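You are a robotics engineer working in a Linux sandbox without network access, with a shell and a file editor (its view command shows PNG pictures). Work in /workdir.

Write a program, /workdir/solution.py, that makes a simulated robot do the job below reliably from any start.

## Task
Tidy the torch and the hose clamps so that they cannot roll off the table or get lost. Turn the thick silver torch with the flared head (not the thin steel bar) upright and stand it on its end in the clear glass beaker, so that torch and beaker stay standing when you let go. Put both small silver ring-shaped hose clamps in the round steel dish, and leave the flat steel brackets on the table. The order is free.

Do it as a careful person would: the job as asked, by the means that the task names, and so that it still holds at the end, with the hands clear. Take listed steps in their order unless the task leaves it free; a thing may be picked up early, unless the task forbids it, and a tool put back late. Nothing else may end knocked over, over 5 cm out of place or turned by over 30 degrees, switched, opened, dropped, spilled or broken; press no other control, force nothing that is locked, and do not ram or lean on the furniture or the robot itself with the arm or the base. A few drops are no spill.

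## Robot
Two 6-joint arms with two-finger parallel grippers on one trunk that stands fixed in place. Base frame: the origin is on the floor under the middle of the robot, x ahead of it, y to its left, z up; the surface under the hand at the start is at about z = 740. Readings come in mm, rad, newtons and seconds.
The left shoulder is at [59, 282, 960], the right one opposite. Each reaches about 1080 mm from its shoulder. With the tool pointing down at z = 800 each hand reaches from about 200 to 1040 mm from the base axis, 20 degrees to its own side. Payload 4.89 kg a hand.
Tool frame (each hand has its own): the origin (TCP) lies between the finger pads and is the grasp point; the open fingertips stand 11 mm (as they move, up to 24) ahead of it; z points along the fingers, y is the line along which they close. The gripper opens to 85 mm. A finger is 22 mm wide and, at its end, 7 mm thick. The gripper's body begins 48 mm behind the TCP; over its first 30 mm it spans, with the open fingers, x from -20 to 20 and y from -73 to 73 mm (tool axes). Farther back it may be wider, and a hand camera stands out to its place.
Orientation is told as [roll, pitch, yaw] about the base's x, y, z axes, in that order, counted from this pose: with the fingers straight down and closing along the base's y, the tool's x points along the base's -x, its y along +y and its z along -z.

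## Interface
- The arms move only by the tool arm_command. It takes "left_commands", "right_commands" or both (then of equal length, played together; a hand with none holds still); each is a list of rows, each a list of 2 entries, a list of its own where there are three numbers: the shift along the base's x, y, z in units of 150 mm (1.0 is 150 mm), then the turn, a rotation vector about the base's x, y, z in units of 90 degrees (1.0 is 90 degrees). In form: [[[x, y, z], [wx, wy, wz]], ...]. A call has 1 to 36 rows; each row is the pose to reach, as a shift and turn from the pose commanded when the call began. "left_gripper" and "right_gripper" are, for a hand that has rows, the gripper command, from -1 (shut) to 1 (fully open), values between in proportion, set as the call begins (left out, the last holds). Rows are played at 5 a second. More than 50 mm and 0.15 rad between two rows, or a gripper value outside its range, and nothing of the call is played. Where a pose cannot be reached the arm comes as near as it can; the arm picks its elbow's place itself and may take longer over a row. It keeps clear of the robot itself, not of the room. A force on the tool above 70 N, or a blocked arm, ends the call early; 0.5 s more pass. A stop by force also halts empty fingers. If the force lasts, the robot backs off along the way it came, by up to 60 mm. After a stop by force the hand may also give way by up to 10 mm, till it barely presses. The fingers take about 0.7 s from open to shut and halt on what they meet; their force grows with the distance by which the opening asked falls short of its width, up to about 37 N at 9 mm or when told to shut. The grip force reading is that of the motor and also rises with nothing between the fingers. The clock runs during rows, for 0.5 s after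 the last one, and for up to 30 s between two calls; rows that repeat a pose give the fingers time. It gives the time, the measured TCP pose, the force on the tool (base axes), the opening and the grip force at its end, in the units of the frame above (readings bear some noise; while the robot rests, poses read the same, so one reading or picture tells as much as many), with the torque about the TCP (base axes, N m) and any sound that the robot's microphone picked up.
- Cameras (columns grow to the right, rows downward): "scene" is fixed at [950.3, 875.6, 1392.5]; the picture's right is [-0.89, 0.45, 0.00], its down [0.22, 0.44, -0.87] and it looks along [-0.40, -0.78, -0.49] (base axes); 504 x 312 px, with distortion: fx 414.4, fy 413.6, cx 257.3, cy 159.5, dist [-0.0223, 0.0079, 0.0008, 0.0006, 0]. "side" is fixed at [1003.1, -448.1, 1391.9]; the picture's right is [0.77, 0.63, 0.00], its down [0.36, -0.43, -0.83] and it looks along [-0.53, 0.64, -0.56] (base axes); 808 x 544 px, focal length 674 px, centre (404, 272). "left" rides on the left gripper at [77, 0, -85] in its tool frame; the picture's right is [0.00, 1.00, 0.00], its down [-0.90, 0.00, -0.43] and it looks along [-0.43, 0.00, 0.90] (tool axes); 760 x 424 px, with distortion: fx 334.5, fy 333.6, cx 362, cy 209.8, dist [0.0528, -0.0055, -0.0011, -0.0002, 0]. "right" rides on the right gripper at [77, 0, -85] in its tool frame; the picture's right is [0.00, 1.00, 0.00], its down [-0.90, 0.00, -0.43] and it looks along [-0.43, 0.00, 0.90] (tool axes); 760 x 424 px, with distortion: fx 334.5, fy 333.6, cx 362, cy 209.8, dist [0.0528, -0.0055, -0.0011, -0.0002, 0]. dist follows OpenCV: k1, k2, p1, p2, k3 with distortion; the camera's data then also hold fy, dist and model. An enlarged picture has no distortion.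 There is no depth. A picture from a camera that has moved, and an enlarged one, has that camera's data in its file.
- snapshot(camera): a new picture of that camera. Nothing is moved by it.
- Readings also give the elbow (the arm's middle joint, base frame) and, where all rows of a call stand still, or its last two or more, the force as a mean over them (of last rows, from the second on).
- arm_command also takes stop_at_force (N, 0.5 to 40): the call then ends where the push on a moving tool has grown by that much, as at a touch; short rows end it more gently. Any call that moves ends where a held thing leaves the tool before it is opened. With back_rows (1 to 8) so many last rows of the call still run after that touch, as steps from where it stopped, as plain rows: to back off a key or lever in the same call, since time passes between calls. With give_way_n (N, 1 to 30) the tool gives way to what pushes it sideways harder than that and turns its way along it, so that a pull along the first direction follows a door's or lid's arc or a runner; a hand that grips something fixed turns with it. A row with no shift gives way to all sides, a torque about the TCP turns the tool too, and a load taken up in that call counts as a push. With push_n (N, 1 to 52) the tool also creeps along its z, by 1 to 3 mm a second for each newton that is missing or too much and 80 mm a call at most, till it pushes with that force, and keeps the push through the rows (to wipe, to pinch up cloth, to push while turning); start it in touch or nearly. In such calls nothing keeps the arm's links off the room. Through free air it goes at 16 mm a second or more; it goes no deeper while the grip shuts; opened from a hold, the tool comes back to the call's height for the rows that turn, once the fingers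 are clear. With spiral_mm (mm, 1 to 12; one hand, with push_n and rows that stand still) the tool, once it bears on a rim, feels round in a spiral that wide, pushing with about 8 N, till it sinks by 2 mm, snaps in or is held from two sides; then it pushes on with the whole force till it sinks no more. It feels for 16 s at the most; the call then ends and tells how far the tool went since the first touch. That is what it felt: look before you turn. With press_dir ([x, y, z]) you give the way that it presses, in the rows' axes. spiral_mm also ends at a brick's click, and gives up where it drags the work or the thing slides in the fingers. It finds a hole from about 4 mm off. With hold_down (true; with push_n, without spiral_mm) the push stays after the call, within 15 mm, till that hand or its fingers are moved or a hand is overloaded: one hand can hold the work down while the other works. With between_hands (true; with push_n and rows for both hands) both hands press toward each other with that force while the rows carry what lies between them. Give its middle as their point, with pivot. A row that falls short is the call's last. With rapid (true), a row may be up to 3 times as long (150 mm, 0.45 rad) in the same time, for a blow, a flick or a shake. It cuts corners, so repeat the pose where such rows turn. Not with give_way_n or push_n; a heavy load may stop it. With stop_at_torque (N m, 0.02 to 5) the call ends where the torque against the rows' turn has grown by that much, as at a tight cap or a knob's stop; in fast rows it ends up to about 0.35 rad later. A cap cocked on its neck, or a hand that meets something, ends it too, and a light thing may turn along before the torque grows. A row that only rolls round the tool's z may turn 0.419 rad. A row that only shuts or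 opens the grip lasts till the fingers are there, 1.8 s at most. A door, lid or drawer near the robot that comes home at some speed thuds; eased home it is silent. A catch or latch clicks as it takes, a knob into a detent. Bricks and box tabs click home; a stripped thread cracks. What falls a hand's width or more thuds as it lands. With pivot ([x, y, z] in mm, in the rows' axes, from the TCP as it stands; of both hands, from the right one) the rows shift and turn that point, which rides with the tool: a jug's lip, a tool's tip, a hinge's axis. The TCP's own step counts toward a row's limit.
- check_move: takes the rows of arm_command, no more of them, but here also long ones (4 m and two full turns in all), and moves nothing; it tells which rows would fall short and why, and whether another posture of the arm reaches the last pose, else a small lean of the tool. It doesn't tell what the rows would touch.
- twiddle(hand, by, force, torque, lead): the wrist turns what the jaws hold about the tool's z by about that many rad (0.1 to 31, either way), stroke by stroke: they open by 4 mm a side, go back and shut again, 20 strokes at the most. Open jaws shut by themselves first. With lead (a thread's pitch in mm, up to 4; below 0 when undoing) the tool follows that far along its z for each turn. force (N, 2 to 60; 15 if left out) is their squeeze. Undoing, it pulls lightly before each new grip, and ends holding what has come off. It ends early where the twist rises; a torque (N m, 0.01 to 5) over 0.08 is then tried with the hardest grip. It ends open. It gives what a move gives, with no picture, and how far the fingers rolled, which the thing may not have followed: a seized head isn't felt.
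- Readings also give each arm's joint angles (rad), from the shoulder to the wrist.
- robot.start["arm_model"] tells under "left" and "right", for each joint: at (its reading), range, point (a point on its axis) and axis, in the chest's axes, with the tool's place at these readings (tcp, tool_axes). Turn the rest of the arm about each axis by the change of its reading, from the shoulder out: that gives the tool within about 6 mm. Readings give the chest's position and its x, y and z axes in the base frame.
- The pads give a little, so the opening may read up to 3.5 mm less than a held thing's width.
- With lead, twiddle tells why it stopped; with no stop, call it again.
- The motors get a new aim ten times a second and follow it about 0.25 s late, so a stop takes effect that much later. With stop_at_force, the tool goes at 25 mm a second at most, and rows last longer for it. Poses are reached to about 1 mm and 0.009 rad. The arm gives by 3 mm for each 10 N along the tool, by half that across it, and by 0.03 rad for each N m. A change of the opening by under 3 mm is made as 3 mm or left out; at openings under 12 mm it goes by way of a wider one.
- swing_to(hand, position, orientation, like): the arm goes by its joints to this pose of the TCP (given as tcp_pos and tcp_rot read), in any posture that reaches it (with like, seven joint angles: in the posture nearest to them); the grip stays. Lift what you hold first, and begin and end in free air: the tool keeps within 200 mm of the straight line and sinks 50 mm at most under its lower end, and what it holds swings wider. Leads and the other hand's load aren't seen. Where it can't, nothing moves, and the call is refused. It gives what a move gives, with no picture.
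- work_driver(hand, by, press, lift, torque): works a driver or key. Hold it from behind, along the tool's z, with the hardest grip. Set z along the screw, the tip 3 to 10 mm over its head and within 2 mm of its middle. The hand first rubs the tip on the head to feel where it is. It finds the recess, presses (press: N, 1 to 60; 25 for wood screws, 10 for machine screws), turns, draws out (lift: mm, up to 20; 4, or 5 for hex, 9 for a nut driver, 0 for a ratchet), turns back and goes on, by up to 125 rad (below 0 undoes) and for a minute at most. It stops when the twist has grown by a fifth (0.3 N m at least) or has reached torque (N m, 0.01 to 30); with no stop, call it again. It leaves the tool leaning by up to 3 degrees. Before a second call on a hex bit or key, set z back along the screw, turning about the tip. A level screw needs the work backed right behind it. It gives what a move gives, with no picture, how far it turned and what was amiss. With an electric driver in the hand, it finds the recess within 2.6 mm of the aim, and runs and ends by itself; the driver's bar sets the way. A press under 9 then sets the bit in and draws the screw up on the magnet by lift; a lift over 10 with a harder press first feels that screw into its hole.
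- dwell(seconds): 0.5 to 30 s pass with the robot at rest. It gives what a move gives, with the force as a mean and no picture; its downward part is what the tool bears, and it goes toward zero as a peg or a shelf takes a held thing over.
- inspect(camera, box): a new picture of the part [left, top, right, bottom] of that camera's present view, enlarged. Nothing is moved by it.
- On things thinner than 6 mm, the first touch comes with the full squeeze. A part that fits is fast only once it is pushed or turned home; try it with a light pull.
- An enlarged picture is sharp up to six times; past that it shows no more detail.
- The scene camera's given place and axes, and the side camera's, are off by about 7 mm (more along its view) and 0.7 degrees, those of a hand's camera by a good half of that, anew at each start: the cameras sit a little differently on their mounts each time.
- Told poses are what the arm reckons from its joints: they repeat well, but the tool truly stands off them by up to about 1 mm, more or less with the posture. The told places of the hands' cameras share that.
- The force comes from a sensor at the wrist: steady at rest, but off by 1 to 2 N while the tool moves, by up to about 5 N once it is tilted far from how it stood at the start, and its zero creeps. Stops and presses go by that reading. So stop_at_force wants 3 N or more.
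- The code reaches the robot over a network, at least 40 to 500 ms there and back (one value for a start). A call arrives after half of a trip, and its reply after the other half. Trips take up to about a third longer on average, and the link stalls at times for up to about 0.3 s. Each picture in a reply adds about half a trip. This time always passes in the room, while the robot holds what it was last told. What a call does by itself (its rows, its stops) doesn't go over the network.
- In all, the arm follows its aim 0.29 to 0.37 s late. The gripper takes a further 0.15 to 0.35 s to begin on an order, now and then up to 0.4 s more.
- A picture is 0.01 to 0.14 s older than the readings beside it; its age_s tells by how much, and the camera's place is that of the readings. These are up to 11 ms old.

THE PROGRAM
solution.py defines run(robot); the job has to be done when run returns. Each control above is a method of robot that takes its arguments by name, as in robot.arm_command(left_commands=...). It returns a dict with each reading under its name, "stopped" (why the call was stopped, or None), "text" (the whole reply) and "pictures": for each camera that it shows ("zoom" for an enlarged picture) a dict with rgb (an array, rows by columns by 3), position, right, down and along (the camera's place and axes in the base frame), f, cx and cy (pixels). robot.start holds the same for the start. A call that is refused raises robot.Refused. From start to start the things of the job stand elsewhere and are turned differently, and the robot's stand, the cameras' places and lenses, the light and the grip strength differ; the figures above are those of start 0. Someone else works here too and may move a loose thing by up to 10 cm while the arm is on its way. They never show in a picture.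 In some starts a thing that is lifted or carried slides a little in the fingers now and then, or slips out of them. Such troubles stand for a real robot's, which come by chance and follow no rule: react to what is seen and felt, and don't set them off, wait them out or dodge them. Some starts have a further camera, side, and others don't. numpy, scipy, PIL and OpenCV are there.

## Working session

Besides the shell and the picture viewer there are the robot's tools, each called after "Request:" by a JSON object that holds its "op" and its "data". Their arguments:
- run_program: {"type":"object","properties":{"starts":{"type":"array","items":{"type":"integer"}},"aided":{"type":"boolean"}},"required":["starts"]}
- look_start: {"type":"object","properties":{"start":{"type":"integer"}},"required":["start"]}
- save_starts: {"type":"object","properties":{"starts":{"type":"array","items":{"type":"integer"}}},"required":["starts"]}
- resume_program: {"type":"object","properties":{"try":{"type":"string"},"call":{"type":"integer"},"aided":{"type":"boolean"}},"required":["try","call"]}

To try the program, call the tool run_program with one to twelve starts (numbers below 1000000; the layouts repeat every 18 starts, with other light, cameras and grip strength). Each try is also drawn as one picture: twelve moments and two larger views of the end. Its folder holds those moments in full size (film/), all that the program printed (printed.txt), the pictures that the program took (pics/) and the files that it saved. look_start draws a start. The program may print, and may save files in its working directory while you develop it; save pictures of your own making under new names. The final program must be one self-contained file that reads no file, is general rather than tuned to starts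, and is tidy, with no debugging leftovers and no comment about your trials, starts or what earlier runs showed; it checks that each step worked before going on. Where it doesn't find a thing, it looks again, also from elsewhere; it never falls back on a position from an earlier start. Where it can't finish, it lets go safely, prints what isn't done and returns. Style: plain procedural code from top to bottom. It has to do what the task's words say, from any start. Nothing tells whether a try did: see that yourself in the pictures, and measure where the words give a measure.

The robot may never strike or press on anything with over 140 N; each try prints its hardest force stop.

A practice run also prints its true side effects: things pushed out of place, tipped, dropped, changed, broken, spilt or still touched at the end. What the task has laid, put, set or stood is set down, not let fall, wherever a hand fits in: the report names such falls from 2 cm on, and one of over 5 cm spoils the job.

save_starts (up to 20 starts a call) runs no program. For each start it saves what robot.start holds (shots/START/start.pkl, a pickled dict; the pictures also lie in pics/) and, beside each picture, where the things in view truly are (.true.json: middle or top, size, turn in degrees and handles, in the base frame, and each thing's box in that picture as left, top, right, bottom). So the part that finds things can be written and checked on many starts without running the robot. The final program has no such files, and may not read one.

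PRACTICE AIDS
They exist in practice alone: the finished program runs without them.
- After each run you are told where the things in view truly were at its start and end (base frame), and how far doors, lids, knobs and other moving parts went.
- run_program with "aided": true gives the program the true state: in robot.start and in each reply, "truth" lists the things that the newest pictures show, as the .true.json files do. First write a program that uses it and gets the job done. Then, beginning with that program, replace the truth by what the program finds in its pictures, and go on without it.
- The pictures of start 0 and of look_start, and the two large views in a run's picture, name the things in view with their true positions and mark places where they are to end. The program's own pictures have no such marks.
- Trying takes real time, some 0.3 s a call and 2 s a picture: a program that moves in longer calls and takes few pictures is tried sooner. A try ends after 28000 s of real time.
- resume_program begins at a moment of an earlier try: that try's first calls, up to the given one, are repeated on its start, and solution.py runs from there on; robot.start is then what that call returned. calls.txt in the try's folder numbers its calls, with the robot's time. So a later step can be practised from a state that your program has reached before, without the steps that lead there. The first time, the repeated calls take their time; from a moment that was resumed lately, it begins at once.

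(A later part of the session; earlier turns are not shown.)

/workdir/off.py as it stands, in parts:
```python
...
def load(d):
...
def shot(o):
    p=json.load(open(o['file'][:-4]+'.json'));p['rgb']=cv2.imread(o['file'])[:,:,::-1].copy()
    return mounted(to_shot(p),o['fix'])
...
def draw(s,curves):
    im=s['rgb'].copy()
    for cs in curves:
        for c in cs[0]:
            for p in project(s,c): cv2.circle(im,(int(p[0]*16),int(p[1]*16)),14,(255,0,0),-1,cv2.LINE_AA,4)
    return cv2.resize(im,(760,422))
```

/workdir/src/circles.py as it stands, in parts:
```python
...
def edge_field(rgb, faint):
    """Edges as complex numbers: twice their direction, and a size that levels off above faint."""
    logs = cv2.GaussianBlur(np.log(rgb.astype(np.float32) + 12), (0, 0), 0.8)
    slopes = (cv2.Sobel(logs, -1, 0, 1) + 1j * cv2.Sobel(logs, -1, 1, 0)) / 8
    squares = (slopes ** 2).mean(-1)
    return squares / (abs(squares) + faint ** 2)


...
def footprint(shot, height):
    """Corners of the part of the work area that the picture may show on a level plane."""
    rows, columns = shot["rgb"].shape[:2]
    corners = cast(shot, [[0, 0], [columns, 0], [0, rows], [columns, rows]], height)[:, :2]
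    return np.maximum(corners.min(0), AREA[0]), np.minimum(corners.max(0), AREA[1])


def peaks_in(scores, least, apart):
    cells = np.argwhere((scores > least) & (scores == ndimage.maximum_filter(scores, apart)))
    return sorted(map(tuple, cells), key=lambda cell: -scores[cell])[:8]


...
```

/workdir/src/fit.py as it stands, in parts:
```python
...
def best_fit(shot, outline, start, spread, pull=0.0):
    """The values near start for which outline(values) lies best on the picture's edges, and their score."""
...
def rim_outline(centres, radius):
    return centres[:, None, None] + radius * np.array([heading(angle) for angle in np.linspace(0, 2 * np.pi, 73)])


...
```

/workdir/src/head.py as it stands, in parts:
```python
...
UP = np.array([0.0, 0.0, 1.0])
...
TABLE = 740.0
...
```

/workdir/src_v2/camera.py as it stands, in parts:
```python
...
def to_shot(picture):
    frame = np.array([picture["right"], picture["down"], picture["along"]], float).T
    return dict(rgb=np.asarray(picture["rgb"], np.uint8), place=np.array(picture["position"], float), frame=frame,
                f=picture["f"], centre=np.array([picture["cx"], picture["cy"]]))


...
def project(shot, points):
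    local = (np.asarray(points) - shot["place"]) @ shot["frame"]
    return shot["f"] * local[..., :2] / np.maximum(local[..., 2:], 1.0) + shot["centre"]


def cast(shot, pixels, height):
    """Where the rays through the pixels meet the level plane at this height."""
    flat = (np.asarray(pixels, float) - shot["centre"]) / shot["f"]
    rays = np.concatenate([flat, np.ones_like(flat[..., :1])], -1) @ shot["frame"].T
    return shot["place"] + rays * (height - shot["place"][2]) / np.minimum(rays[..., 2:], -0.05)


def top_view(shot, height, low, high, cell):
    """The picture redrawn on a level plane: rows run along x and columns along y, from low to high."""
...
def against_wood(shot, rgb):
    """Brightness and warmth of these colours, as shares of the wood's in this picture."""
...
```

View /workdir/runs/017_start310806/film.png

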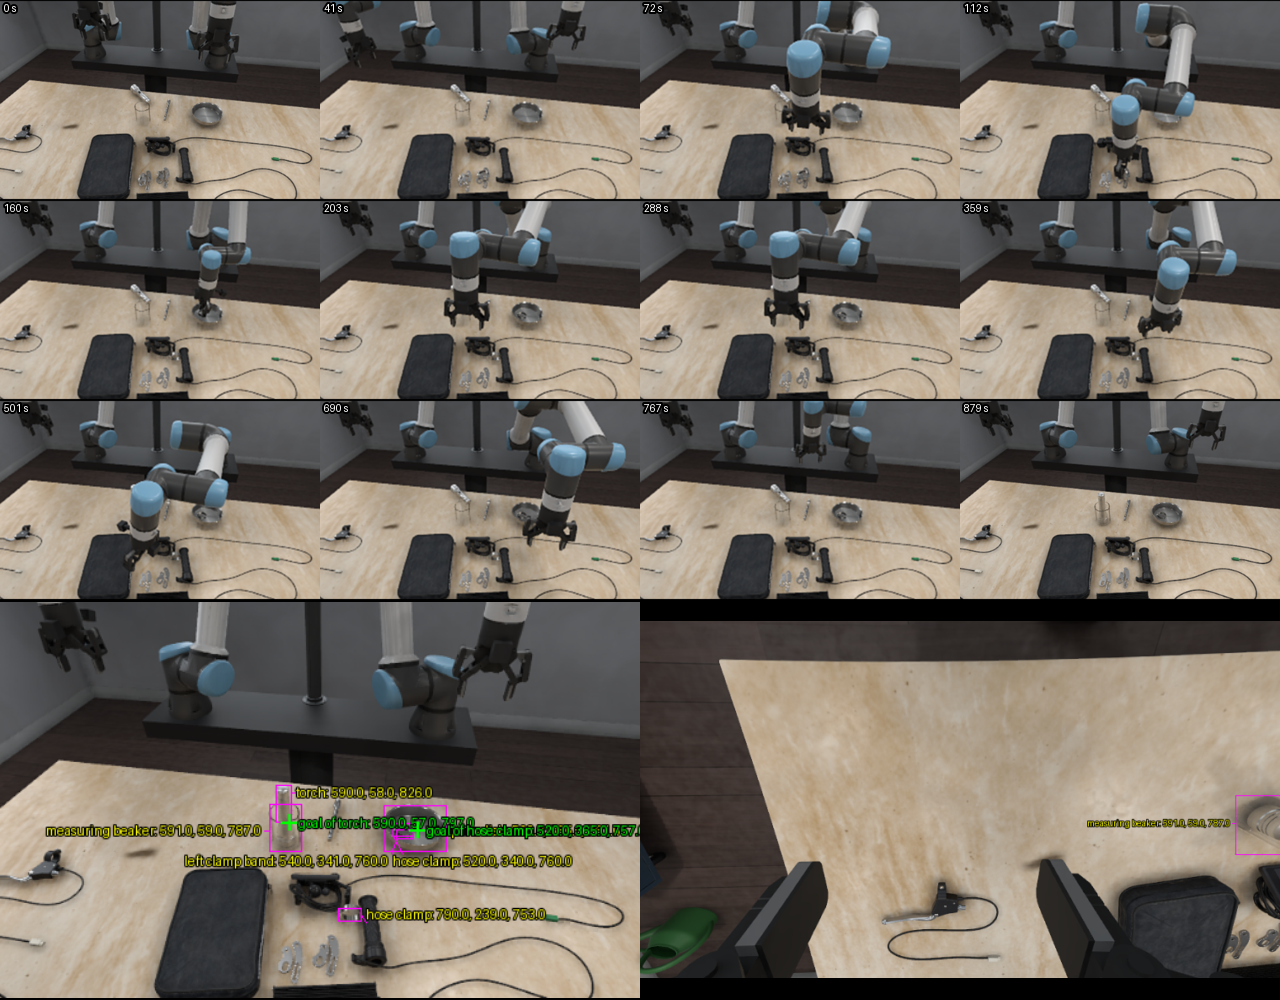

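```bash
cd /workdir && cat sheet.py; grep -E "pic [0-9]+ " runs/017_start310806/dbg.txt | awk '{print $3,$5,$6,$7}' | sed -n 20,60p | tr '\n' ';'; ls runs/017_start310806/pics/*.png | wc -l; cat > t_view.py <<'E'
import sys,glob,json,numpy as np,cv2
d=sys.argv[1];P=np.array(eval(sys.argv[2]),float);lo,hi=int(sys.argv[3]),int(sys.argv[4])
T=[]
for f in sorted(glob.glob(d+'/pics/*_zoom.json')):
    n=int(f.split('/')[-1].split('_')[0])
    if not lo<=n<=hi: continue
    j=json.load(open(f));R=np.array([j['right'],j['down'],j['along']]).T
    l=(P-j['position'])@R;u=j['f']*l[:2]/l[2]+[j['cx'],j['cy']];r=j['f']*45/l[2]
    im=cv2.imread(f[:-4]+'png')
    if l[2]<0 or not(r*.5<u[0]<im.shape[1]-r*.5 and r*.5<u[1]<im.shape[0]-r*.5): continue
    s=150/r
    t=cv2.warpAffine(im,np.array([[s,0,150-s*u[0]],[0,s,150-s*u[1]]]),(300,300),flags=cv2.INTER_CUBIC)
    cv2.putText(t,'%d r%.0f'%(n,r),(3,14),0,.5,(0,255,0));T.append((r,t))
T=[t for r,t in T][:20] if len(sys.argv)<7 else [t for r,t in sorted(T,key=lambda a:-a[0])][:20]
while len(T)%5:T.append(0*T[0])
cv2.imwrite(sys.argv[5],np.vstack([np.hstack(T[i:i+5]) for i in range(0,len(T),5)]))
E
python t_view.py runs/017_start310806 '[790,243,757]' 60 800 sheet_a.png big
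```

```text
import sys, glob, cv2, numpy as np, os
d, lo, hi, out = sys.argv[1], int(sys.argv[2]), int(sys.argv[3]), sys.argv[4]
fs = [f for f in sorted(glob.glob(d + '/pics/*.png')) if lo <= int(os.path.basename(f)[:3]) <= hi]
tiles = []
for f in fs:
    im = cv2.imread(f); h, w = im.shape[:2]; s = min(210 / w, 160 / h)
    im = cv2.resize(im, None, fx=s, fy=s, interpolation=cv2.INTER_AREA)
    t = np.zeros((160, 210, 3), np.uint8); t[:im.shape[0], :im.shape[1]] = im
    cv2.putText(t, os.path.basename(f)[:3], (2, 14), 0, 0.5, (0, 255, 255), 2); tiles.append(t)
while len(tiles) % 7: tiles.append(np.zeros((160, 210, 3), np.uint8))
cv2.imwrite(out, np.vstack([np.hstack(tiles[i:i + 7]) for i in range(0, len(tiles), 7)]))
print(len(fs))
20 [907.0, 143.0, 754.0,;21 [520.0, 366.0, 782.0];22 [522.0, 366.0, 782.0,;23 [520.0, 366.0, 782.0,;24 [740.0, 255.0, 754.0];25 [877.0, 209.0, 754.0,;26 [877.0, 209.0, 754.0,;27 [877.0, 209.0, 754.0];28 [877.0, 210.0, 754.0,;29 [877.0, 211.0, 754.0,;30 [520.0, 366.0, 782.0,;31 [520.0, 366.0, 782.0,;32 [520.0, 365.0, 782.0];33 [521.0, 366.0, 782.0,;34 [520.0, 365.0, 782.0,;35 [528.0, 344.0, 766.0,;36 [878.0, 210.0, 754.0];37 [759.0, 152.0, 788.0,;38 [760.0, 170.0, 788.0,;39 [878.0, 284.0, 788.0,;40 [775.0, 187.0, 788.0,;41 [761.0, 130.0, 788.0,;42 [918.0, 260.0, 754.0];43 [752.0, 136.0, 754.0,;44 [876.0, 295.0, 788.0,;45 [765.0, 200.0, 788.0,;46 [769.0, 159.0, 788.0,;47 [963.0, 87.0, 754.0,;48 [838.0, 160.0, 754.0];49 [758.0, 153.0, 788.0,;50 [1017.0, 94.0, 754.0,;51 [987.0, 102.0, 788.0,;52 [753.0, 172.0, 788.0,;53 [749.0, 196.0, 754.0,;54 [879.0, 213.0, 754.0];55 [872.0, 290.0, 788.0,;56 [881.0, 300.0, 754.0,;57 [769.0, 162.0, 788.0,;58 [764.0, 155.0, 754.0,;59 [959.0, 294.0, 754.0,;60 [907.0, 143.0, 754.0];599
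```

View /workdir/sheet_a.png

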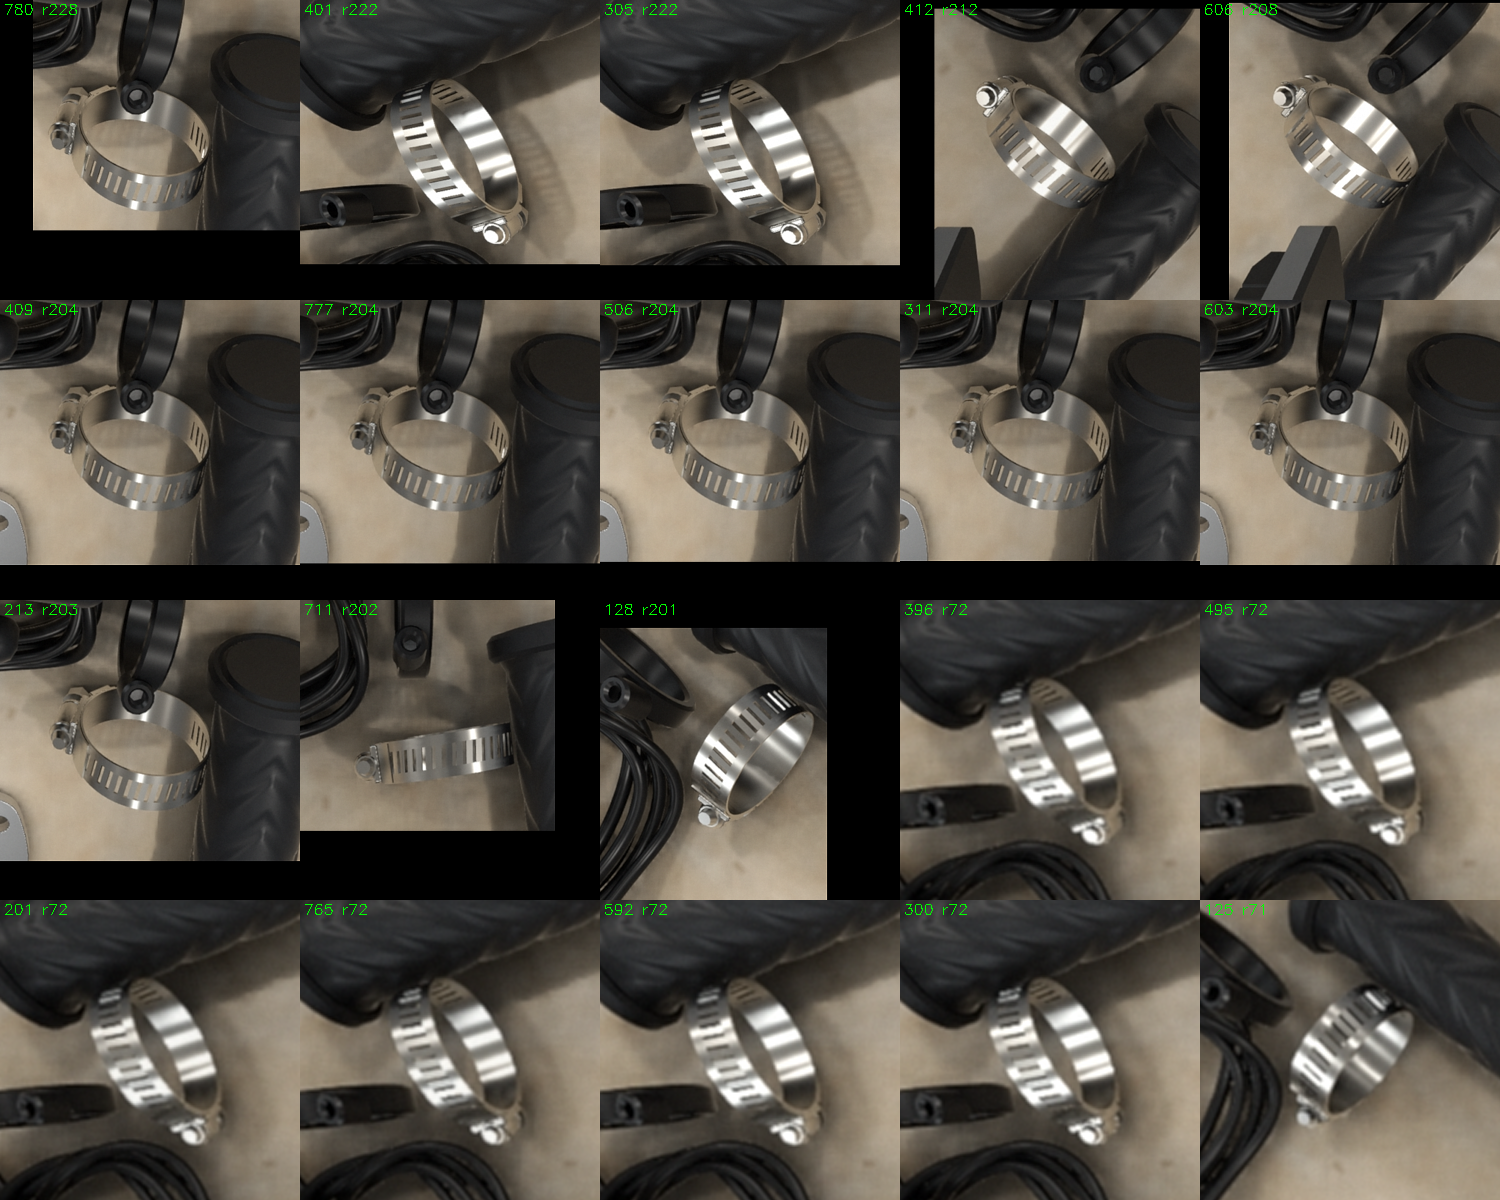

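```bash
cd /workdir && grep -B3 -E "clamp grip" runs/017_start310806/dbg.txt | grep -v -E "^--| check " | tail -28 | cut -c1-200; cat t_reg.py; grep -h DROPPED runs/01[56]_*/dbg.txt | cut -c1-200
```

```text
127.6   pic 28 left [877.0, 210.0, 754.0, 0.0] 
127.6 lifted [0.03, 0.59, -0.55, 0.02, -0.02] 0.77 0.77
127.6 clamp [877.19, 211.04, 754.0] 4.54 rim 0.77 housing 0.6399999856948853 light 0.8 112.77999877929688
127.6 clamp grip left [877.19, 211.04, 768.91, -1.27, 0.0] 41 True 5.98
256.5   pic 111 left [743.0, 260.0, 788.0, 0.0] 
256.5 lifted [-3.73, 1.07, 19.03, 0.23, 0.27] 0.82 0.34
256.5 clamp [749.54, 267.83, 773.03] 5.59 rim 0.82 housing 0.44999998807907104 light 0.22 49.970001220703125
256.5 clamp grip left [749.54, 267.83, 787.94, -0.22, 0.0] 41 True 4.28
343.3   pic 187 left [743.0, 261.0, 788.0, 0.0] 
343.3 lifted [-3.95, 0.09, 17.99, 0.23, 0.26] 0.81 0.32
343.3 clamp [750.0, 268.07, 771.99] 5.59 rim 0.81 housing 0.4699999988079071 light 0.22 48.06999969482422
343.3 clamp grip left [750.0, 268.07, 786.9, -0.22, 0.0] 41 True 3.77
431.8   pic 263 left [744.0, 262.0, 788.0, 0.0] 
431.8 lifted [-4.68, -1.02, 14.36, 0.24, 0.25] 0.78 0.32
431.8 clamp [752.74, 269.43, 768.36] 5.59 rim 0.78 housing 0.46000000834465027 light 0.22 46.119998931884766
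431.8 clamp grip left [770.74, 254.32, 782.34, 0.87, 0.0] 13 True -12.26
522.8   pic 339 left [743.0, 261.0, 788.0, 0.0] 
522.8 lifted [-3.87, 0.48, 18.4, 0.23, 0.26] 0.81 0.36
522.8 clamp [749.84, 267.87, 772.4] 5.59 rim 0.81 housing 0.46000000834465027 light 0.22 50.06999969482422
522.8 clamp grip left [749.84, 267.87, 787.31, -1.18, 0.0] 41 True -13.0
609.6   pic 416 left [744.0, 262.0, 788.0, 0.0] 
609.6 lifted [-4.35, -0.27, 18.21, 0.23, 0.26] 0.81 0.35
609.6 clamp [750.25, 268.06, 772.21] 5.59 rim 0.81 housing 0.44999998807907104 light 0.22 47.869998931884766
609.6 clamp grip left [753.31, 265.49, 786.39, 0.87, 0.0] 46 True 11.47
678.4   pic 477 left [949.0, 397.0, 754.0, 0.0] 
678.4 lifted [-0.65, -2.05, 2.68, -0.2, -0.19] 0.41 0.64
678.4 clamp [948.82, 396.8, 754.0] 0.0 rim 0.64 housing 0.5099999904632568 light 1.06 82.58999633789062
678.4 clamp grip left [948.82, 396.8, 768.91, 0.0, 0.0] 41 True 31.88
import off
from off import *
from multiprocessing import Pool
def one(d):
    out=[]; L=[]
    off.DBG=lambda *a:L.append(a)
    for o in load(d):
        ls=[l for l in o['after'] if l.split()[1]=='clamp' and ' rim ' in l]
        if not ls: continue
        g=np.array(eval(re.findall(r'\[[^\]]*\]',o['line'])[0]))
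        if abs(g[2]-766)<.1 and 'lifted' not in ''.join(o['after'][:1]): continue
        tr=[(np.array(eval(a)),float(c)) for a,b,c in re.findall(r"\[' clamp', (\[[^\]]*\]), ([-\d.]+), ([-\d.]+)\]",o['line'])]
        s=shot(o); L.clear(); t0=time.process_time()
        t,sc=measure_clamp(s,np.r_[g[:3],0]); dt=time.process_time()-t0
        near=[x for x in tr if np.linalg.norm(x[0][:2]-t[:2])<18]
        ch,pr,lv=L[0][1:]
        out.append((d[4:],o['n'],bool(near) if tr else None,round(float(sc),2),t[:3].round().tolist(),ch[2:].round(2).tolist(),round(float(pr),2),round(float(lv),2),round(float(L[1][6]),2),round(float(L[1][8]),2),round(float(L[1][9])),(near[0][0].tolist(),near[0][1]) if near else '',round(dt,1)))
    return out
if __name__=='__main__':
    ds=[os.path.basename(os.path.dirname(f)) for a in sys.argv[1:] for f in sorted(glob.glob(f'runs/{a}/dbg.txt'))]
    R=sum(Pool(2).map(one,ds,1),[])
    import pickle; pickle.dump(R,open('reg.pkl','wb'))
    print(len(R),'time',np.mean([r[-1] for r in R]))
    print('junk propped top',sorted([r[6] for r in R if r[2] is False])[-12:])
    for r in R:
        if (r[2] is False and r[3]>.5) or (r[2] and (r[3]<.6 or r[4][2]!=754)) or (r[2] is None and (r[3]<.6 or r[4][2]!=754)): print(*r[:-1])
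98.3 DROPPED 0.15 [-141.81, 31.74] [[[869.0, 304.0, 750.0], -90.0, 0], [[796.0, 291.0, 754.0], -162.0, 162]]
136.3 DROPPED 0.56 [-135.64, 28.54] [[[915.0, 288.0, 749.0], 123.0, 10], [[796.0, 291.0, 754.0], -162.0, 162]]
96.2 DROPPED 0.35 [-106.88, 20.16] [[[935.0, 227.0, 750.0], -113.0, 0], [[949.0, 139.0, 750.0], -90.0, 0]]
134.5 DROPPED 0.38 [-144.71, -29.94] [[[668.0, 166.0, 746.0], -11.0, 180], [[949.0, 139.0, 750.0], -90.0, 0]]
220.0 DROPPED 0.8 [95.08, -23.5] [[[594.0, 73.0, 746.0], 106.0, 180], [[517.0, 190.0, 760.0], -136.0, 180]]
256.9 DROPPED 0.25 [-94.83, 33.42] [[[853.0, 169.0, 753.0], -79.0, 90], [[517.0, 190.0, 760.0], -136.0, 180]]
94.6 DROPPED 0.85 [76.54, 18.0] [[[819.0, 304.0, 750.0], -90.0, 0], [[926.0, 267.0, 807.0], -103.0, 0]]
142.5 DROPPED 0.7 [-35.63, -199.92] [[[819.0, 51.0, 789.0], -108.0, 0], [[948.0, 326.0, 807.0], -150.0, 0]]
268.4 DROPPED 0.23 [-114.95, -23.74] [[[484.0, 636.0, 760.0], -113.0, 0], [[725.0, 188.0, 754.0], 35.0, 150]]
326.2 DROPPED 0.57 [-136.99, 30.14] [[[484.0, 636.0, 760.0], -113.0, 0], [[785.0, 247.0, 746.0], -169.0, 0]]
95.5 DROPPED 0.03 [-121.24, -1.43] [[[869.0, 204.0, 750.0], -90.0, 0], [[845.0, 90.0, 746.0], 33.0, 0]]
255.5 DROPPED 0.15 [-115.31, -82.78] [[[869.0, 204.0, 750.0], -90.0, 0], [[804.0, 51.0, 789.0], 3.0, 0]]
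341.3 DROPPED 0.69 [-33.26, -210.57] [[[872.0, 228.0, 750.0], -88.0, 1], [[545.0, 349.0, 760.0], -3.0, 0]]
375.5 DROPPED 0.87 [-12.19, -101.33] [[[923.0, 332.0, 746.0], -72.0, 0], [[545.0, 349.0, 760.0], -3.0, 0]]
91.8 DROPPED 0.29 [-104.87, -19.02] [[[974.0, 250.0, 746.0], 136.0, 180], [[954.0, 134.0, 751.0], -104.0, 12]]
202.9 DROPPED 0.27 [-117.9, -35.92] [[[832.0, 231.0, 753.0], 141.0, 90], [[952.0, 131.0, 750.0], -99.0, 10]]
98.8 DROPPED 0.15 [-141.81, 31.74] [[[871.0, 304.0, 750.0], -92.0, 0], [[872.0, 276.0, 755.0], -90.0, 152]]
167.4 DROPPED 0.56 [-135.64, 28.54] [[[763.0, 270.0, 785.0], 164.0, 20], [[849.0, 256.0, 746.0], 63.0, 0]]
95.6 DROPPED 0.86 [27.22, 68.22] [[[819.0, 254.0, 750.0], -90.0, 0], [[829.0, 414.0, 754.0], -105.0, 84]]
132.7 DROPPED 0.94 [-12.69, 66.49] [[[851.0, 286.0, 749.0], -86.0, 6], [[829.0, 414.0, 754.0], -105.0, 84]]
94.8 DROPPED 0.15 [-101.91, 24.57] [[[871.0, 253.0, 750.0], -92.0, 0], [[847.0, 275.0, 750.0], 88.0, 7]]
172.2 DROPPED 0.06 [-125.45, 30.77] [[[837.0, 214.0, 746.0], 140.0, 0], [[829.0, 261.0, 749.0], -25.0, 6]]
260.3 DROPPED 0.42 [-109.73, -33.93] [[[532.0, 356.0, 760.0], 139.0, 0], [[811.0, 150.0, 746.0], -63.0, 0]]
297.3 DROPPED 0.98 [9.82, -24.77] [[[532.0, 356.0, 760.0], 139.0, 0], [[895.0, 255.0, 750.0], 67.0, 180]]
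98.6 DROPPED 0.3 [-134.12, -63.91] [[[869.0, 204.0, 750.0], -90.0, 0], [[772.0, 89.0, 746.0], -73.0, 0]]
172.1 DROPPED 0.94 [2.15, -98.48] [[[869.0, 204.0, 750.0], -90.0, 0], [[751.0, 86.0, 754.0], -16.0, 111]]
```

```bash
cd /workdir && cat off.py; nproc; grep -E " mount " runs/017_start310806/dbg.txt; grep -n -E "^(5[0-9]|6[0-9]) " runs/017_start310806/calls.txt | head -24
```

```text
import json,glob,os,re,sys,time,numpy as np,cv2
src=''.join(open(f'/workdir/src/{n}.py').read()+'\n' for n in('head','motion','camera','circles','fit','search','job'))
VERB=[0]
def DBG(*a):
    if VERB[0]:print(*[np.round(x,2).tolist() if isinstance(x,(np.ndarray,float,np.floating)) else x for x in a])
exec(src)
def load(d):
    d='/workdir/runs/'+d
    fs=sorted(glob.glob(d+'/pics/*_zoom.png'),key=lambda f:int(os.path.basename(f).split('_')[0]))
    out=[];fix={};last={}
    for line in open(d+'/dbg.txt'):
        w=line.split()
        if w[1]=='mv':
            g=re.findall(r'\[[^\]]*\]',line);last[w[2]]=(np.array(eval(g[0])),np.array(eval(g[1])))
        if w[1]=='pic':
            f=fs[int(w[2])-1];out.append(dict(n=int(w[2]),t=float(w[0]),hand=w[3],file=f,pose=last.get(w[3]),line=line,after=[]));h=w[3]
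        elif w[1]=='mount': fix[h]=np.array(eval(re.findall(r'\[[^\]]*\]',line)[0]))/[1,1,1,57,57,57]
        elif out and w[1] not in('mv','go'):out[-1]['after'].append(line)
    for o in out:o['fix']=fix[o['hand']]
    return out
def shot(o):
    p=json.load(open(o['file'][:-4]+'.json'));p['rgb']=cv2.imread(o['file'])[:,:,::-1].copy()
    return mounted(to_shot(p),o['fix'])
def tool_of(o):
    p=json.load(open(o['file'][:-4]+'.json'));C=np.array([p['right'],p['down'],p['along']]).T
    a=np.arctan2(.4305,.9026);M=np.array([[0,1,0],[-np.cos(a),0,-np.sin(a)],[-np.sin(a),0,np.cos(a)]]).T
    return o['pose'][1],C@M.T
def draw(s,curves):
    im=s['rgb'].copy()
    for cs in curves:
        for c in cs[0]:
            for p in project(s,c): cv2.circle(im,(int(p[0]*16),int(p[1]*16)),14,(255,0,0),-1,cv2.LINE_AA,4)
    return cv2.resize(im,(760,422))
2
16.5 mount [-3.44, 3.15, -6.31, 0.3, 0.7, -0.3] 0.3
40.9 mount [5.34, -3.35, 6.09, 0.28, 0.23, 0.51] 0.2
50:50 99.4 s inspect
51:51 99.5 s inspect
52:52 101.6 s arm_command
53:53 101.7 s inspect
54:54 106.4 s arm_command
55:55 106.5 s inspect
56:56 106.7 s inspect
57:57 107.2 s check_move
58:58 110.5 s arm_command
59:59 110.6 s inspect
60:60 112.2 s arm_command
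61:61 115.5 s arm_command
62:62 118.1 s arm_command
63:63 119.6 s arm_command
64:64 122.5 s arm_command
65:65 125.1 s arm_command
66:66 127.6 s arm_command
67:67 127.7 s inspect
68:68 127.9 s inspect
69:69 128.3 s check_move
```

```bash
cd /workdir && cat > ds.py <<'E'
from off import *
import pickle
RUNS=[os.path.basename(d) for d in sorted(glob.glob('runs/01[56]_*'))]+['017_start310806']
def truth(d,o):
    if d=='017_start310806':
        return [(np.array([790.,239,753]),90.)] if o['n']>23 else []
    return [(np.array(eval(a)),float(c)) for a,b,c in re.findall(r"\[' clamp', (\[[^\]]*\]), ([-\d.]+), ([-\d.]+)\]",o['line'])]
def items():
    out=[]
    for d in RUNS:
        for o in load(d):
            if not o['after']: continue
            w=o['after'][0].split()
            kind='glance' if w[1:4:1][:2]==['glance','clamp'] and w[3]!='in' else 'confirm' if w[1]=='lifted' else None
            if not kind: continue
            g=np.array(eval(re.findall(r'\[[^\]]*\]',o['line'])[0]))
            out.append(dict(o,run=d,kind=kind,target=g,truth=truth(d,o)))
    return out
if __name__=='__main__':
    I=items();pickle.dump(I,open('ds.pkl','wb'))
    import collections;print(collections.Counter((i['run'],i['kind']) for i in I))
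E
python ds.py
cat > t_blob.py <<'E'
from off import *
import pickle,collections
I=pickle.load(open('ds.pkl','rb'))
def steel_guesses(shot):
    low, high = footprint(shot, TABLE + 20)
    view, inside = top_view(shot, TABLE + 20, low, high, 1.0)
    light, warm = against_wood(shot, view)
    busy = cv2.blur(abs(edge_field(view, 0.08)), (3, 3))
    steel = np.clip(1.3 - 1.3 * warm, 0, 1) * (light > 0.4) * busy * inside
    scores = cv2.GaussianBlur(steel, (0, 0), 11)
    return [(scores[at], np.r_[low + np.array(at), TABLE + 20, 0]) for at in peaks_in(scores, 0.04, 30)], view, scores
seen=set();R=collections.defaultdict(list);T=[]
for o in I:
    if o['kind']!='glance': continue
    for p,tilt in o['truth']:
        if min(tilt,180-tilt)<20 and p[2]<770: continue
        key=(o['run'],tuple(p),tuple(o['pose'][0].round()))
        if key in seen: continue
        seen.add(key)
        s=shot(o);u=project(s,p)
        if (u<30).any() or (u>np.array(s['rgb'].shape[1::-1])-30).any(): continue
        G,view,sc=steel_guesses(s)
        q=cast(s,project(s,p+[0,0,5]),TABLE+20)
        d=[np.linalg.norm(g[:2]-q[:2]) for _,g in G]
        k=int(np.argmin(d)) if d else -1
        R[key[:2]+(tilt,)].append('%d:%.0f/%.2f'%(k,d[k],G[k][0]) if d and d[k]<25 else '-')
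        if tilt in(90,84,111) and len(T)<12 and len(seen)%3==0:
            v=np.clip(view,0,255).astype(np.uint8).copy();low=footprint(s,TABLE+20)[0]
            for n,(a,g) in enumerate(G): cv2.putText(v,str(n),tuple((g[1::-1]-low[::-1]).astype(int).tolist()),0,.7,(255,0,0),2)
            cv2.circle(v,tuple((q[1::-1]-low[::-1]).astype(int).tolist()),30,(0,255,0),1)
            T.append(cv2.resize(v,(400,330)))
for k,v in R.items(): print(k[0][4:],[int(x) for x in k[1]],k[2],*v)
while len(T)%4:T.append(0*T[0])
cv2.imwrite('sheet_a.png',np.vstack([np.hstack(T[i:i+4]) for i in range(0,len(T),4)])[:,:,::-1])
E
python t_blob.py
```

```text
Counter({('017_start310806', 'confirm'): 448, ('016_start12', 'confirm'): 177, ('016_start13', 'confirm'): 159, ('015_start13', 'confirm'): 137, ('017_start310806', 'glance'): 107, ('016_start9', 'confirm'): 93, ('016_start16', 'confirm'): 91, ('015_start4', 'confirm'): 76, ('016_start12', 'glance'): 50, ('016_start13', 'glance'): 44, ('015_start7', 'confirm'): 43, ('015_start13', 'glance'): 41, ('016_start0', 'confirm'): 31, ('015_start4', 'glance'): 29, ('016_start9', 'glance'): 28, ('016_start16', 'glance'): 27, ('016_start2', 'confirm'): 15, ('015_start7', 'glance'): 14, ('016_start0', 'glance'): 12, ('016_start2', 'glance'): 7})
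start4 [853, 169, 753] 90.0 2:2/0.21 2:2/0.21 0:5/0.31 0:2/0.33 0:5/0.31 0:2/0.35 0:4/0.31 0:7/0.45 0:4/0.39 2:16/0.21 0:4/0.42 0:4/0.33
start7 [926, 267, 807] 0.0 0:17/0.31
start7 [948, 326, 807] 0.0 2:24/0.20 1:22/0.19 1:21/0.19
start7 [819, 51, 789] 0.0 3:20/0.14
start7 [725, 188, 754] 150.0 - 3:22/0.09 -
start0 [804, 51, 789] 0.0 2:23/0.17
start12 [832, 231, 753] 90.0 0:1/0.35 0:4/0.30 1:7/0.25 1:5/0.26 0:6/0.30 1:2/0.21 1:1/0.31 0:3/0.28 0:5/0.37 1:6/0.30 0:9/0.28 0:5/0.30 1:6/0.24 0:5/0.28 1:5/0.26 0:6/0.32 1:5/0.35 1:1/0.31
start12 [850, 186, 754] 141.0 - - - - - - - - 3:3/0.14 - 4:18/0.11 - - - - - 4:5/0.16 - -
start13 [872, 276, 755] 152.0 -
start13 [763, 270, 785] 20.0 2:18/0.25 4:17/0.22
start13 [763, 270, 785] 19.0 4:18/0.21 1:22/0.23 2:19/0.22 1:17/0.24 1:18/0.23 1:19/0.25 1:17/0.21 1:17/0.22 2:18/0.26 1:17/0.23 1:18/0.22 1:18/0.25 1:17/0.21 2:17/0.23 3:18/0.27 1:18/0.22 2:17/0.21 0:18/0.31 1:23/0.18 0:18/0.20 2:18/0.22 1:23/0.20 2:23/0.25 - 1:22/0.24 3:19/0.23
start16 [829, 414, 754] 84.0 1:4/0.33 1:2/0.29 1:2/0.28 0:2/0.26 1:15/0.22 0:2/0.30 1:1/0.28 2:1/0.22 0:7/0.21 1:3/0.25 2:3/0.26 5:7/0.10 0:3/0.22
start9 [751, 86, 754] 111.0 2:4/0.29 2:13/0.23 1:21/0.20 1:9/0.22 - 4:13/0.16 0:3/0.30
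start310806 [790, 239, 753] 90.0 2:9/0.23 1:7/0.29 2:4/0.22 0:4/0.41 1:12/0.22 1:8/0.19 0:6/0.29 0:4/0.34 0:3/0.36 1:6/0.27 0:4/0.33 0:8/0.35 0:4/0.41 0:2/0.34 2:4/0.28 1:4/0.37 0:3/0.33 2:3/0.25 1:4/0.37 0:3/0.34 2:4/0.25 1:4/0.37 0:3/0.39 2:12/0.22
```

```bash
cd /workdir && cat > t_edge.py <<'E'
from off import *
import pickle,collections
from multiprocessing import Pool
I=pickle.load(open('ds.pkl','rb'))
def steel_guesses(shot):
    low, high = footprint(shot, TABLE + 20)
    view, inside = top_view(shot, TABLE + 20, low, high, 1.0)
    light, warm = against_wood(shot, view)
    busy = cv2.blur(abs(edge_field(view, 0.08)), (3, 3))
    steel = np.clip(1.3 - 1.3 * warm, 0, 1) * (light > 0.4) * busy * inside
    scores = cv2.GaussianBlur(steel, (0, 0), 11)
    return [(scores[at], np.r_[low + np.array(at), TABLE + 20, 0]) for at in peaks_in(scores, 0.12, 30)]
def band(tries, levels=(-6,6), r=19.5):
    frames = Rotation.from_euler("xz", np.c_[np.pi / 2 + tries[:, 4], tries[:, 3]]).inv().as_matrix()
    rims = rim_outline(np.outer(levels, UP), r)[:, 0, ::2]
    return [tries[:, None, None, :3] + rims @ frames[:, None]]
def on_edge(shot, guess):
    fits = [best_fit(shot, band, [*guess[:3], d, 0], [12, 12, 2, 0.3, 0.3], 0.005) for d in np.arange(6) * np.pi / 6]
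    best, score = max(fits, key=lambda fit: fit[1])
    px = project(shot, band(best[None], (-3, 0, 3))[0]).reshape(-1, 2)
    rgb = np.stack([ndimage.map_coordinates(shot['rgb'][..., c], px.T[::-1], order=0) for c in range(3)], -1)
    light, warm = against_wood(shot, rgb)
    return best, score, np.median(light), np.median(warm), sorted(round(f[1],2) for f in fits)[::-1]
def crop(s,g,half=42):
    d=(g[:3]-s['place'])@s['frame'][:,2];k=424/(2*half*s['f']/d);u=project(s,g[:3])
    M=np.array([[k,0,380-k*u[0]],[0,k,212-k*u[1]]])
    return dict(s,rgb=cv2.warpAffine(s['rgb'],M,(760,424),flags=cv2.INTER_CUBIC,borderMode=cv2.BORDER_REPLICATE),f=s['f']*k,centre=k*s['centre']+M[:,2])
def one(job):
    o,g,lab=job;s=shot(o)
    if o['kind']=='glance': s=crop(s,g)
    t=time.process_time();b,sc,li,wa,al=on_edge(s,g)
    im=draw(s,band(b[None]))[:,170:590]
    return dict(run=o['run'],n=o['n'],kind=o['kind'],lab=lab,b=b,sc=sc,li=li,wa=wa,al=al,im=cv2.resize(im,(200,200)),dt=time.process_time()-t,rank=0)
if __name__=='__main__':
    J=[];seen=set();rng=np.random.default_rng(0)
    for o in I:
        E=[(p,t) for p,t in o['truth'] if 55<t<125]
        key=(o['run'],o['kind'],tuple(o['pose'][0].round(-1 if 0 else 0)),tuple((o['target']/10).round()))
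        if key in seen: continue
        seen.add(key)
        if o['kind']=='glance' and E:
            s=shot(o)
            for k,(a,g) in enumerate(steel_guesses(s)[:4]):
                near=[(p,t) for p,t in E if np.linalg.norm(p[:2]-g[:2])<22]
                if near or rng.uniform()<.25: J.append((o,g,near[0] if near else None))
        elif o['kind']=='confirm':
            s=shot(o);g=np.r_[cast(s,project(s,o['target'][:3]),760),0]
            near=[(p,t) for p,t in E if np.linalg.norm(p[:2]-g[:2])<30]
            if near: J.append((o,np.r_[near[0][0][:2]+rng.uniform(-7,7,2),760,0],near[0]))
            elif rng.uniform()<.1: J.append((o,g,None))
    print(len(J),sum(j[2] is not None for j in J),flush=True)
    R=Pool(2).map(one,J,1);pickle.dump(R,open('edge.pkl','wb'));print(np.mean([r['dt'] for r in R]))
E
OMP_NUM_THREADS=1 timeout 570 python t_edge.py
```

```text
269 74
0.6449216677174722
```

```bash
cd /workdir && cat > t_edge2.py <<'E'
import pickle,numpy as np,cv2
R=pickle.load(open('edge.pkl','rb'))
P=[r for r in R if r['lab']];N=[r for r in R if not r['lab']]
print('pos',np.percentile([r['sc'] for r in P],[0,10,25,50,75,100]).round(2),'light',np.percentile([r['li'] for r in P if r['sc']>.55],[0,10,50,100]).round(2),'warm',np.percentile([r['wa'] for r in P if r['sc']>.55],[0,10,50,90,100]).round(2))
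print('neg top',[(round(r['sc'],2),round(float(r['li']),2),round(float(r['wa']),2)) for r in sorted(N,key=lambda r:-r['sc'])[:14]])
import collections;G=collections.defaultdict(list)
for r in P:G[r['run']].append('%.2f(%.0f,%.0f,%.0f;%.0f,%.0f)'%(r['sc'],*r['b'][:3],np.degrees(r['b'][3])%180,np.degrees(r['b'][4])))
for k,v in G.items():print(k,*v[:12])
T=[]
for r in sorted(P,key=lambda r:r['sc'])[:28:2]+sorted(P,key=lambda r:r['sc'])[28::7][:7]+sorted(N,key=lambda r:-r['sc'])[:14]:
    t=r['im'][:,:,::-1].copy();cv2.putText(t,'%s %.2f l%.1f'%('P' if r['lab'] else 'N',r['sc'],r['li']),(2,14),0,.5,(0,255,0),1);T.append(t)
while len(T)%7:T.append(0*T[0])
cv2.imwrite('sheet_a.png',np.vstack([np.hstack(T[i:i+7]) for i in range(0,len(T),7)]))
E
python t_edge2.py
```

```text
pos [0.38 0.45 0.49 0.54 0.62 0.93] light [0.13 0.16 0.55 0.92] warm [-0.58  0.    0.36  0.91  0.98]
neg top [(np.float64(0.9), 0.19, 0.0), (np.float64(0.9), 0.25, -0.24), (np.float64(0.89), 0.43, -0.18), (np.float64(0.88), 0.26, 0.14), (np.float64(0.86), 0.25, 0.0), (np.float64(0.86), 0.19, 0.04), (np.float64(0.86), 0.36, -0.15), (np.float64(0.85), 0.2, -0.09), (np.float64(0.85), 0.9, 1.0), (np.float64(0.84), 0.12, -0.26), (np.float64(0.84), 0.2, -0.12), (np.float64(0.82), 0.14, 0.19), (np.float64(0.82), 0.16, 0.0), (np.float64(0.8), 0.15, 0.03)]
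015_start4 0.69(838,170,760;91,-8) 0.69(840,171,762;102,0) 0.65(834,168,760;114,-22) 0.58(840,171,760;101,-0) 0.78(834,168,757;114,-10) 0.59(838,164,758;118,-19) 0.70(828,153,763;65,24) 0.54(852,173,761;101,-0) 0.65(853,173,762;101,-0) 0.62(831,182,760;110,1) 0.76(831,178,758;92,21) 0.70(831,178,759;115,-14)
016_start12 0.50(833,229,761;141,1) 0.44(809,219,760;3,-3) 0.51(805,219,758;1,3) 0.43(816,220,758;13,10) 0.55(806,230,759;179,5) 0.64(821,251,759;10,-20) 0.58(821,193,763;117,-11) 0.56(832,229,762;141,0) 0.51(809,220,761;164,13) 0.64(832,229,761;141,-0) 0.64(832,228,760;141,-0) 0.45(824,220,760;146,-0)
016_start16 0.47(819,420,760;105,-1) 0.52(831,425,762;77,11) 0.49(815,432,760;105,-3) 0.50(821,429,759;105,0) 0.49(833,414,758;61,5) 0.51(813,427,760;104,-18) 0.53(829,418,762;74,6) 0.53(831,420,759;75,6) 0.57(830,418,762;74,6) 0.55(829,414,761;75,7) 0.60(830,416,761;73,5) 0.52(832,418,760;76,7)
016_start9 0.45(743,117,754;25,18) 0.58(770,71,758;88,15) 0.55(750,83,762;159,-21) 0.39(736,54,762;57,-29) 0.56(761,67,758;12,-19) 0.59(758,72,762;80,26) 0.41(742,75,759;45,-31) 0.65(746,47,761;3,16) 0.93(772,100,761;72,-24)
017_start310806 0.64(806,260,759;17,14) 0.42(777,239,760;159,-14) 0.48(801,255,763;13,25) 0.62(777,246,760;179,-14) 0.60(805,258,760;10,22) 0.63(809,259,760;15,18) 0.58(790,242,759;99,0) 0.48(778,247,760;2,16) 0.44(776,239,760;157,-14) 0.52(775,244,759;2,-7) 0.38(779,234,761;140,-13) 0.62(789,242,760;99,-0)
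```

View /workdir/sheet_a.png

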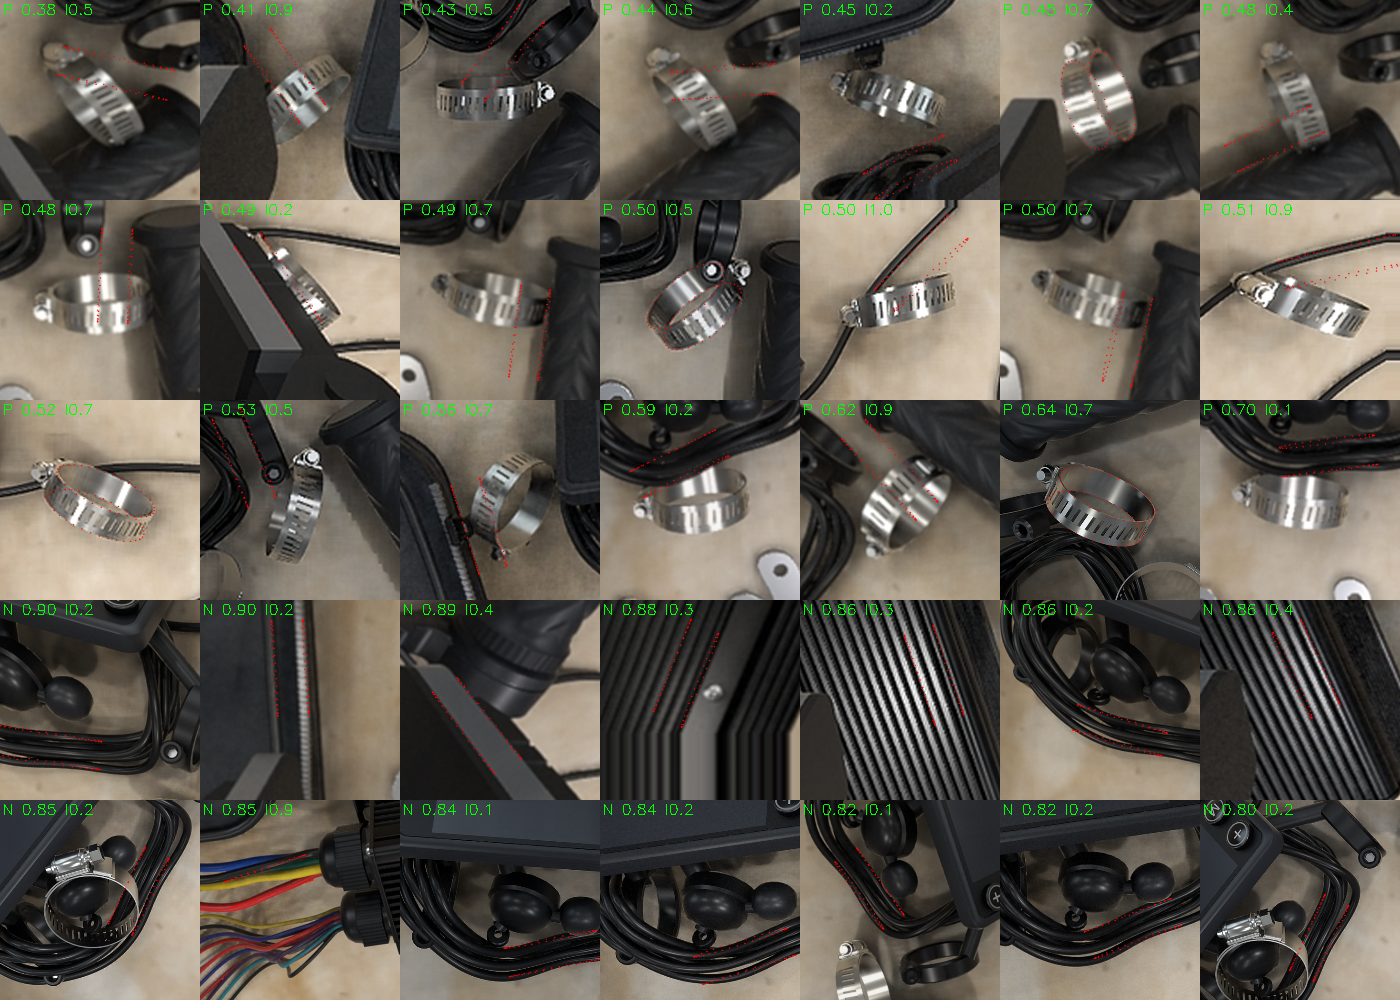

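```bash
cd /workdir && python - <<'E'
s=open('t_edge.py').read()
s=s.replace('''    return [tries[:, None, None, :3] + rims @ frames[:, None]]
''','''    slots = np.swapaxes(rim_outline(np.outer([-2.5,0,2.5], UP), r)[:, 0, :-1:2],0,1)
    return [tries[:, None, None, :3] + c @ frames[:, None] for c in (rims, slots)]
''').replace("band(b[None]))","band(b[None])[:1])")
open('t_edge.py','w').write(s)
E
OMP_NUM_THREADS=1 timeout 570 python t_edge.py; python t_edge2.py | sed 's/np.float64//g'
```

```text
269 74
0.8792534379628253
pos [0.33 0.4  0.42 0.47 0.5  0.63] light [0.56 0.58 0.73 0.78] warm [0.16 0.2  0.25 0.45 0.67]
neg top [((0.62), 0.72, 0.68), ((0.47), 0.22, 0.14), ((0.46), 0.66, 0.41), ((0.46), 0.08, -0.21), ((0.46), 0.67, 0.27), ((0.45), 0.61, 0.73), ((0.45), 0.61, 0.74), ((0.44), 0.22, 0.95), ((0.44), 0.43, -0.18), ((0.44), 0.39, 0.62), ((0.44), 0.54, 0.87), ((0.44), 0.51, 0.65), ((0.43), 0.28, -0.09), ((0.43), 0.55, 0.75)]
015_start4 0.48(853,173,759;103,-4) 0.50(853,174,761;103,-4) 0.47(853,174,759;101,-0) 0.41(852,173,760;101,0) 0.46(843,180,759;108,-16) 0.49(853,173,760;101,-0) 0.55(852,173,761;102,-0) 0.55(853,174,762;101,1) 0.58(853,174,763;101,0) 0.52(852,174,760;101,1) 0.49(852,173,761;101,-0) 0.38(852,173,759;101,0)
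016_start12 0.45(833,229,761;141,0) 0.48(830,233,761;143,-5) 0.40(833,233,759;142,-11) 0.48(834,232,758;140,-8) 0.41(832,234,759;141,-9) 0.46(833,228,762;139,0) 0.42(835,231,758;141,-6) 0.53(831,229,763;141,0) 0.52(833,230,761;141,-4) 0.52(831,229,760;141,-1) 0.58(833,229,761;141,-0) 0.55(831,231,761;142,-3)
016_start16 0.38(825,405,759;84,15) 0.47(826,408,762;77,11) 0.46(827,417,760;76,13) 0.50(831,417,759;74,6) 0.36(833,431,760;63,5) 0.48(832,420,758;72,1) 0.40(828,415,762;77,5) 0.43(830,419,761;75,6) 0.51(831,419,760;73,7) 0.53(831,418,761;73,5) 0.54(830,415,762;73,5) 0.43(832,419,761;76,6)
016_start9 0.48(749,82,760;157,-14) 0.40(748,84,761;161,19) 0.53(750,83,762;158,-21) 0.33(751,79,758;161,-14) 0.46(749,84,762;159,21) 0.45(747,83,760;158,-21) 0.37(735,89,760;144,-12) 0.36(735,60,760;104,-21) 0.46(751,90,763;156,19)
017_start310806 0.39(793,239,759;97,-10) 0.41(786,240,761;100,13) 0.50(789,235,761;102,7) 0.50(790,242,760;99,-1) 0.41(792,243,761;95,-7) 0.41(789,240,762;98,2) 0.49(790,243,761;99,1) 0.47(790,241,760;97,1) 0.44(786,245,759;102,9) 0.45(790,242,761;99,-0) 0.47(785,239,760;102,15) 0.63(790,242,761;99,-0)
```

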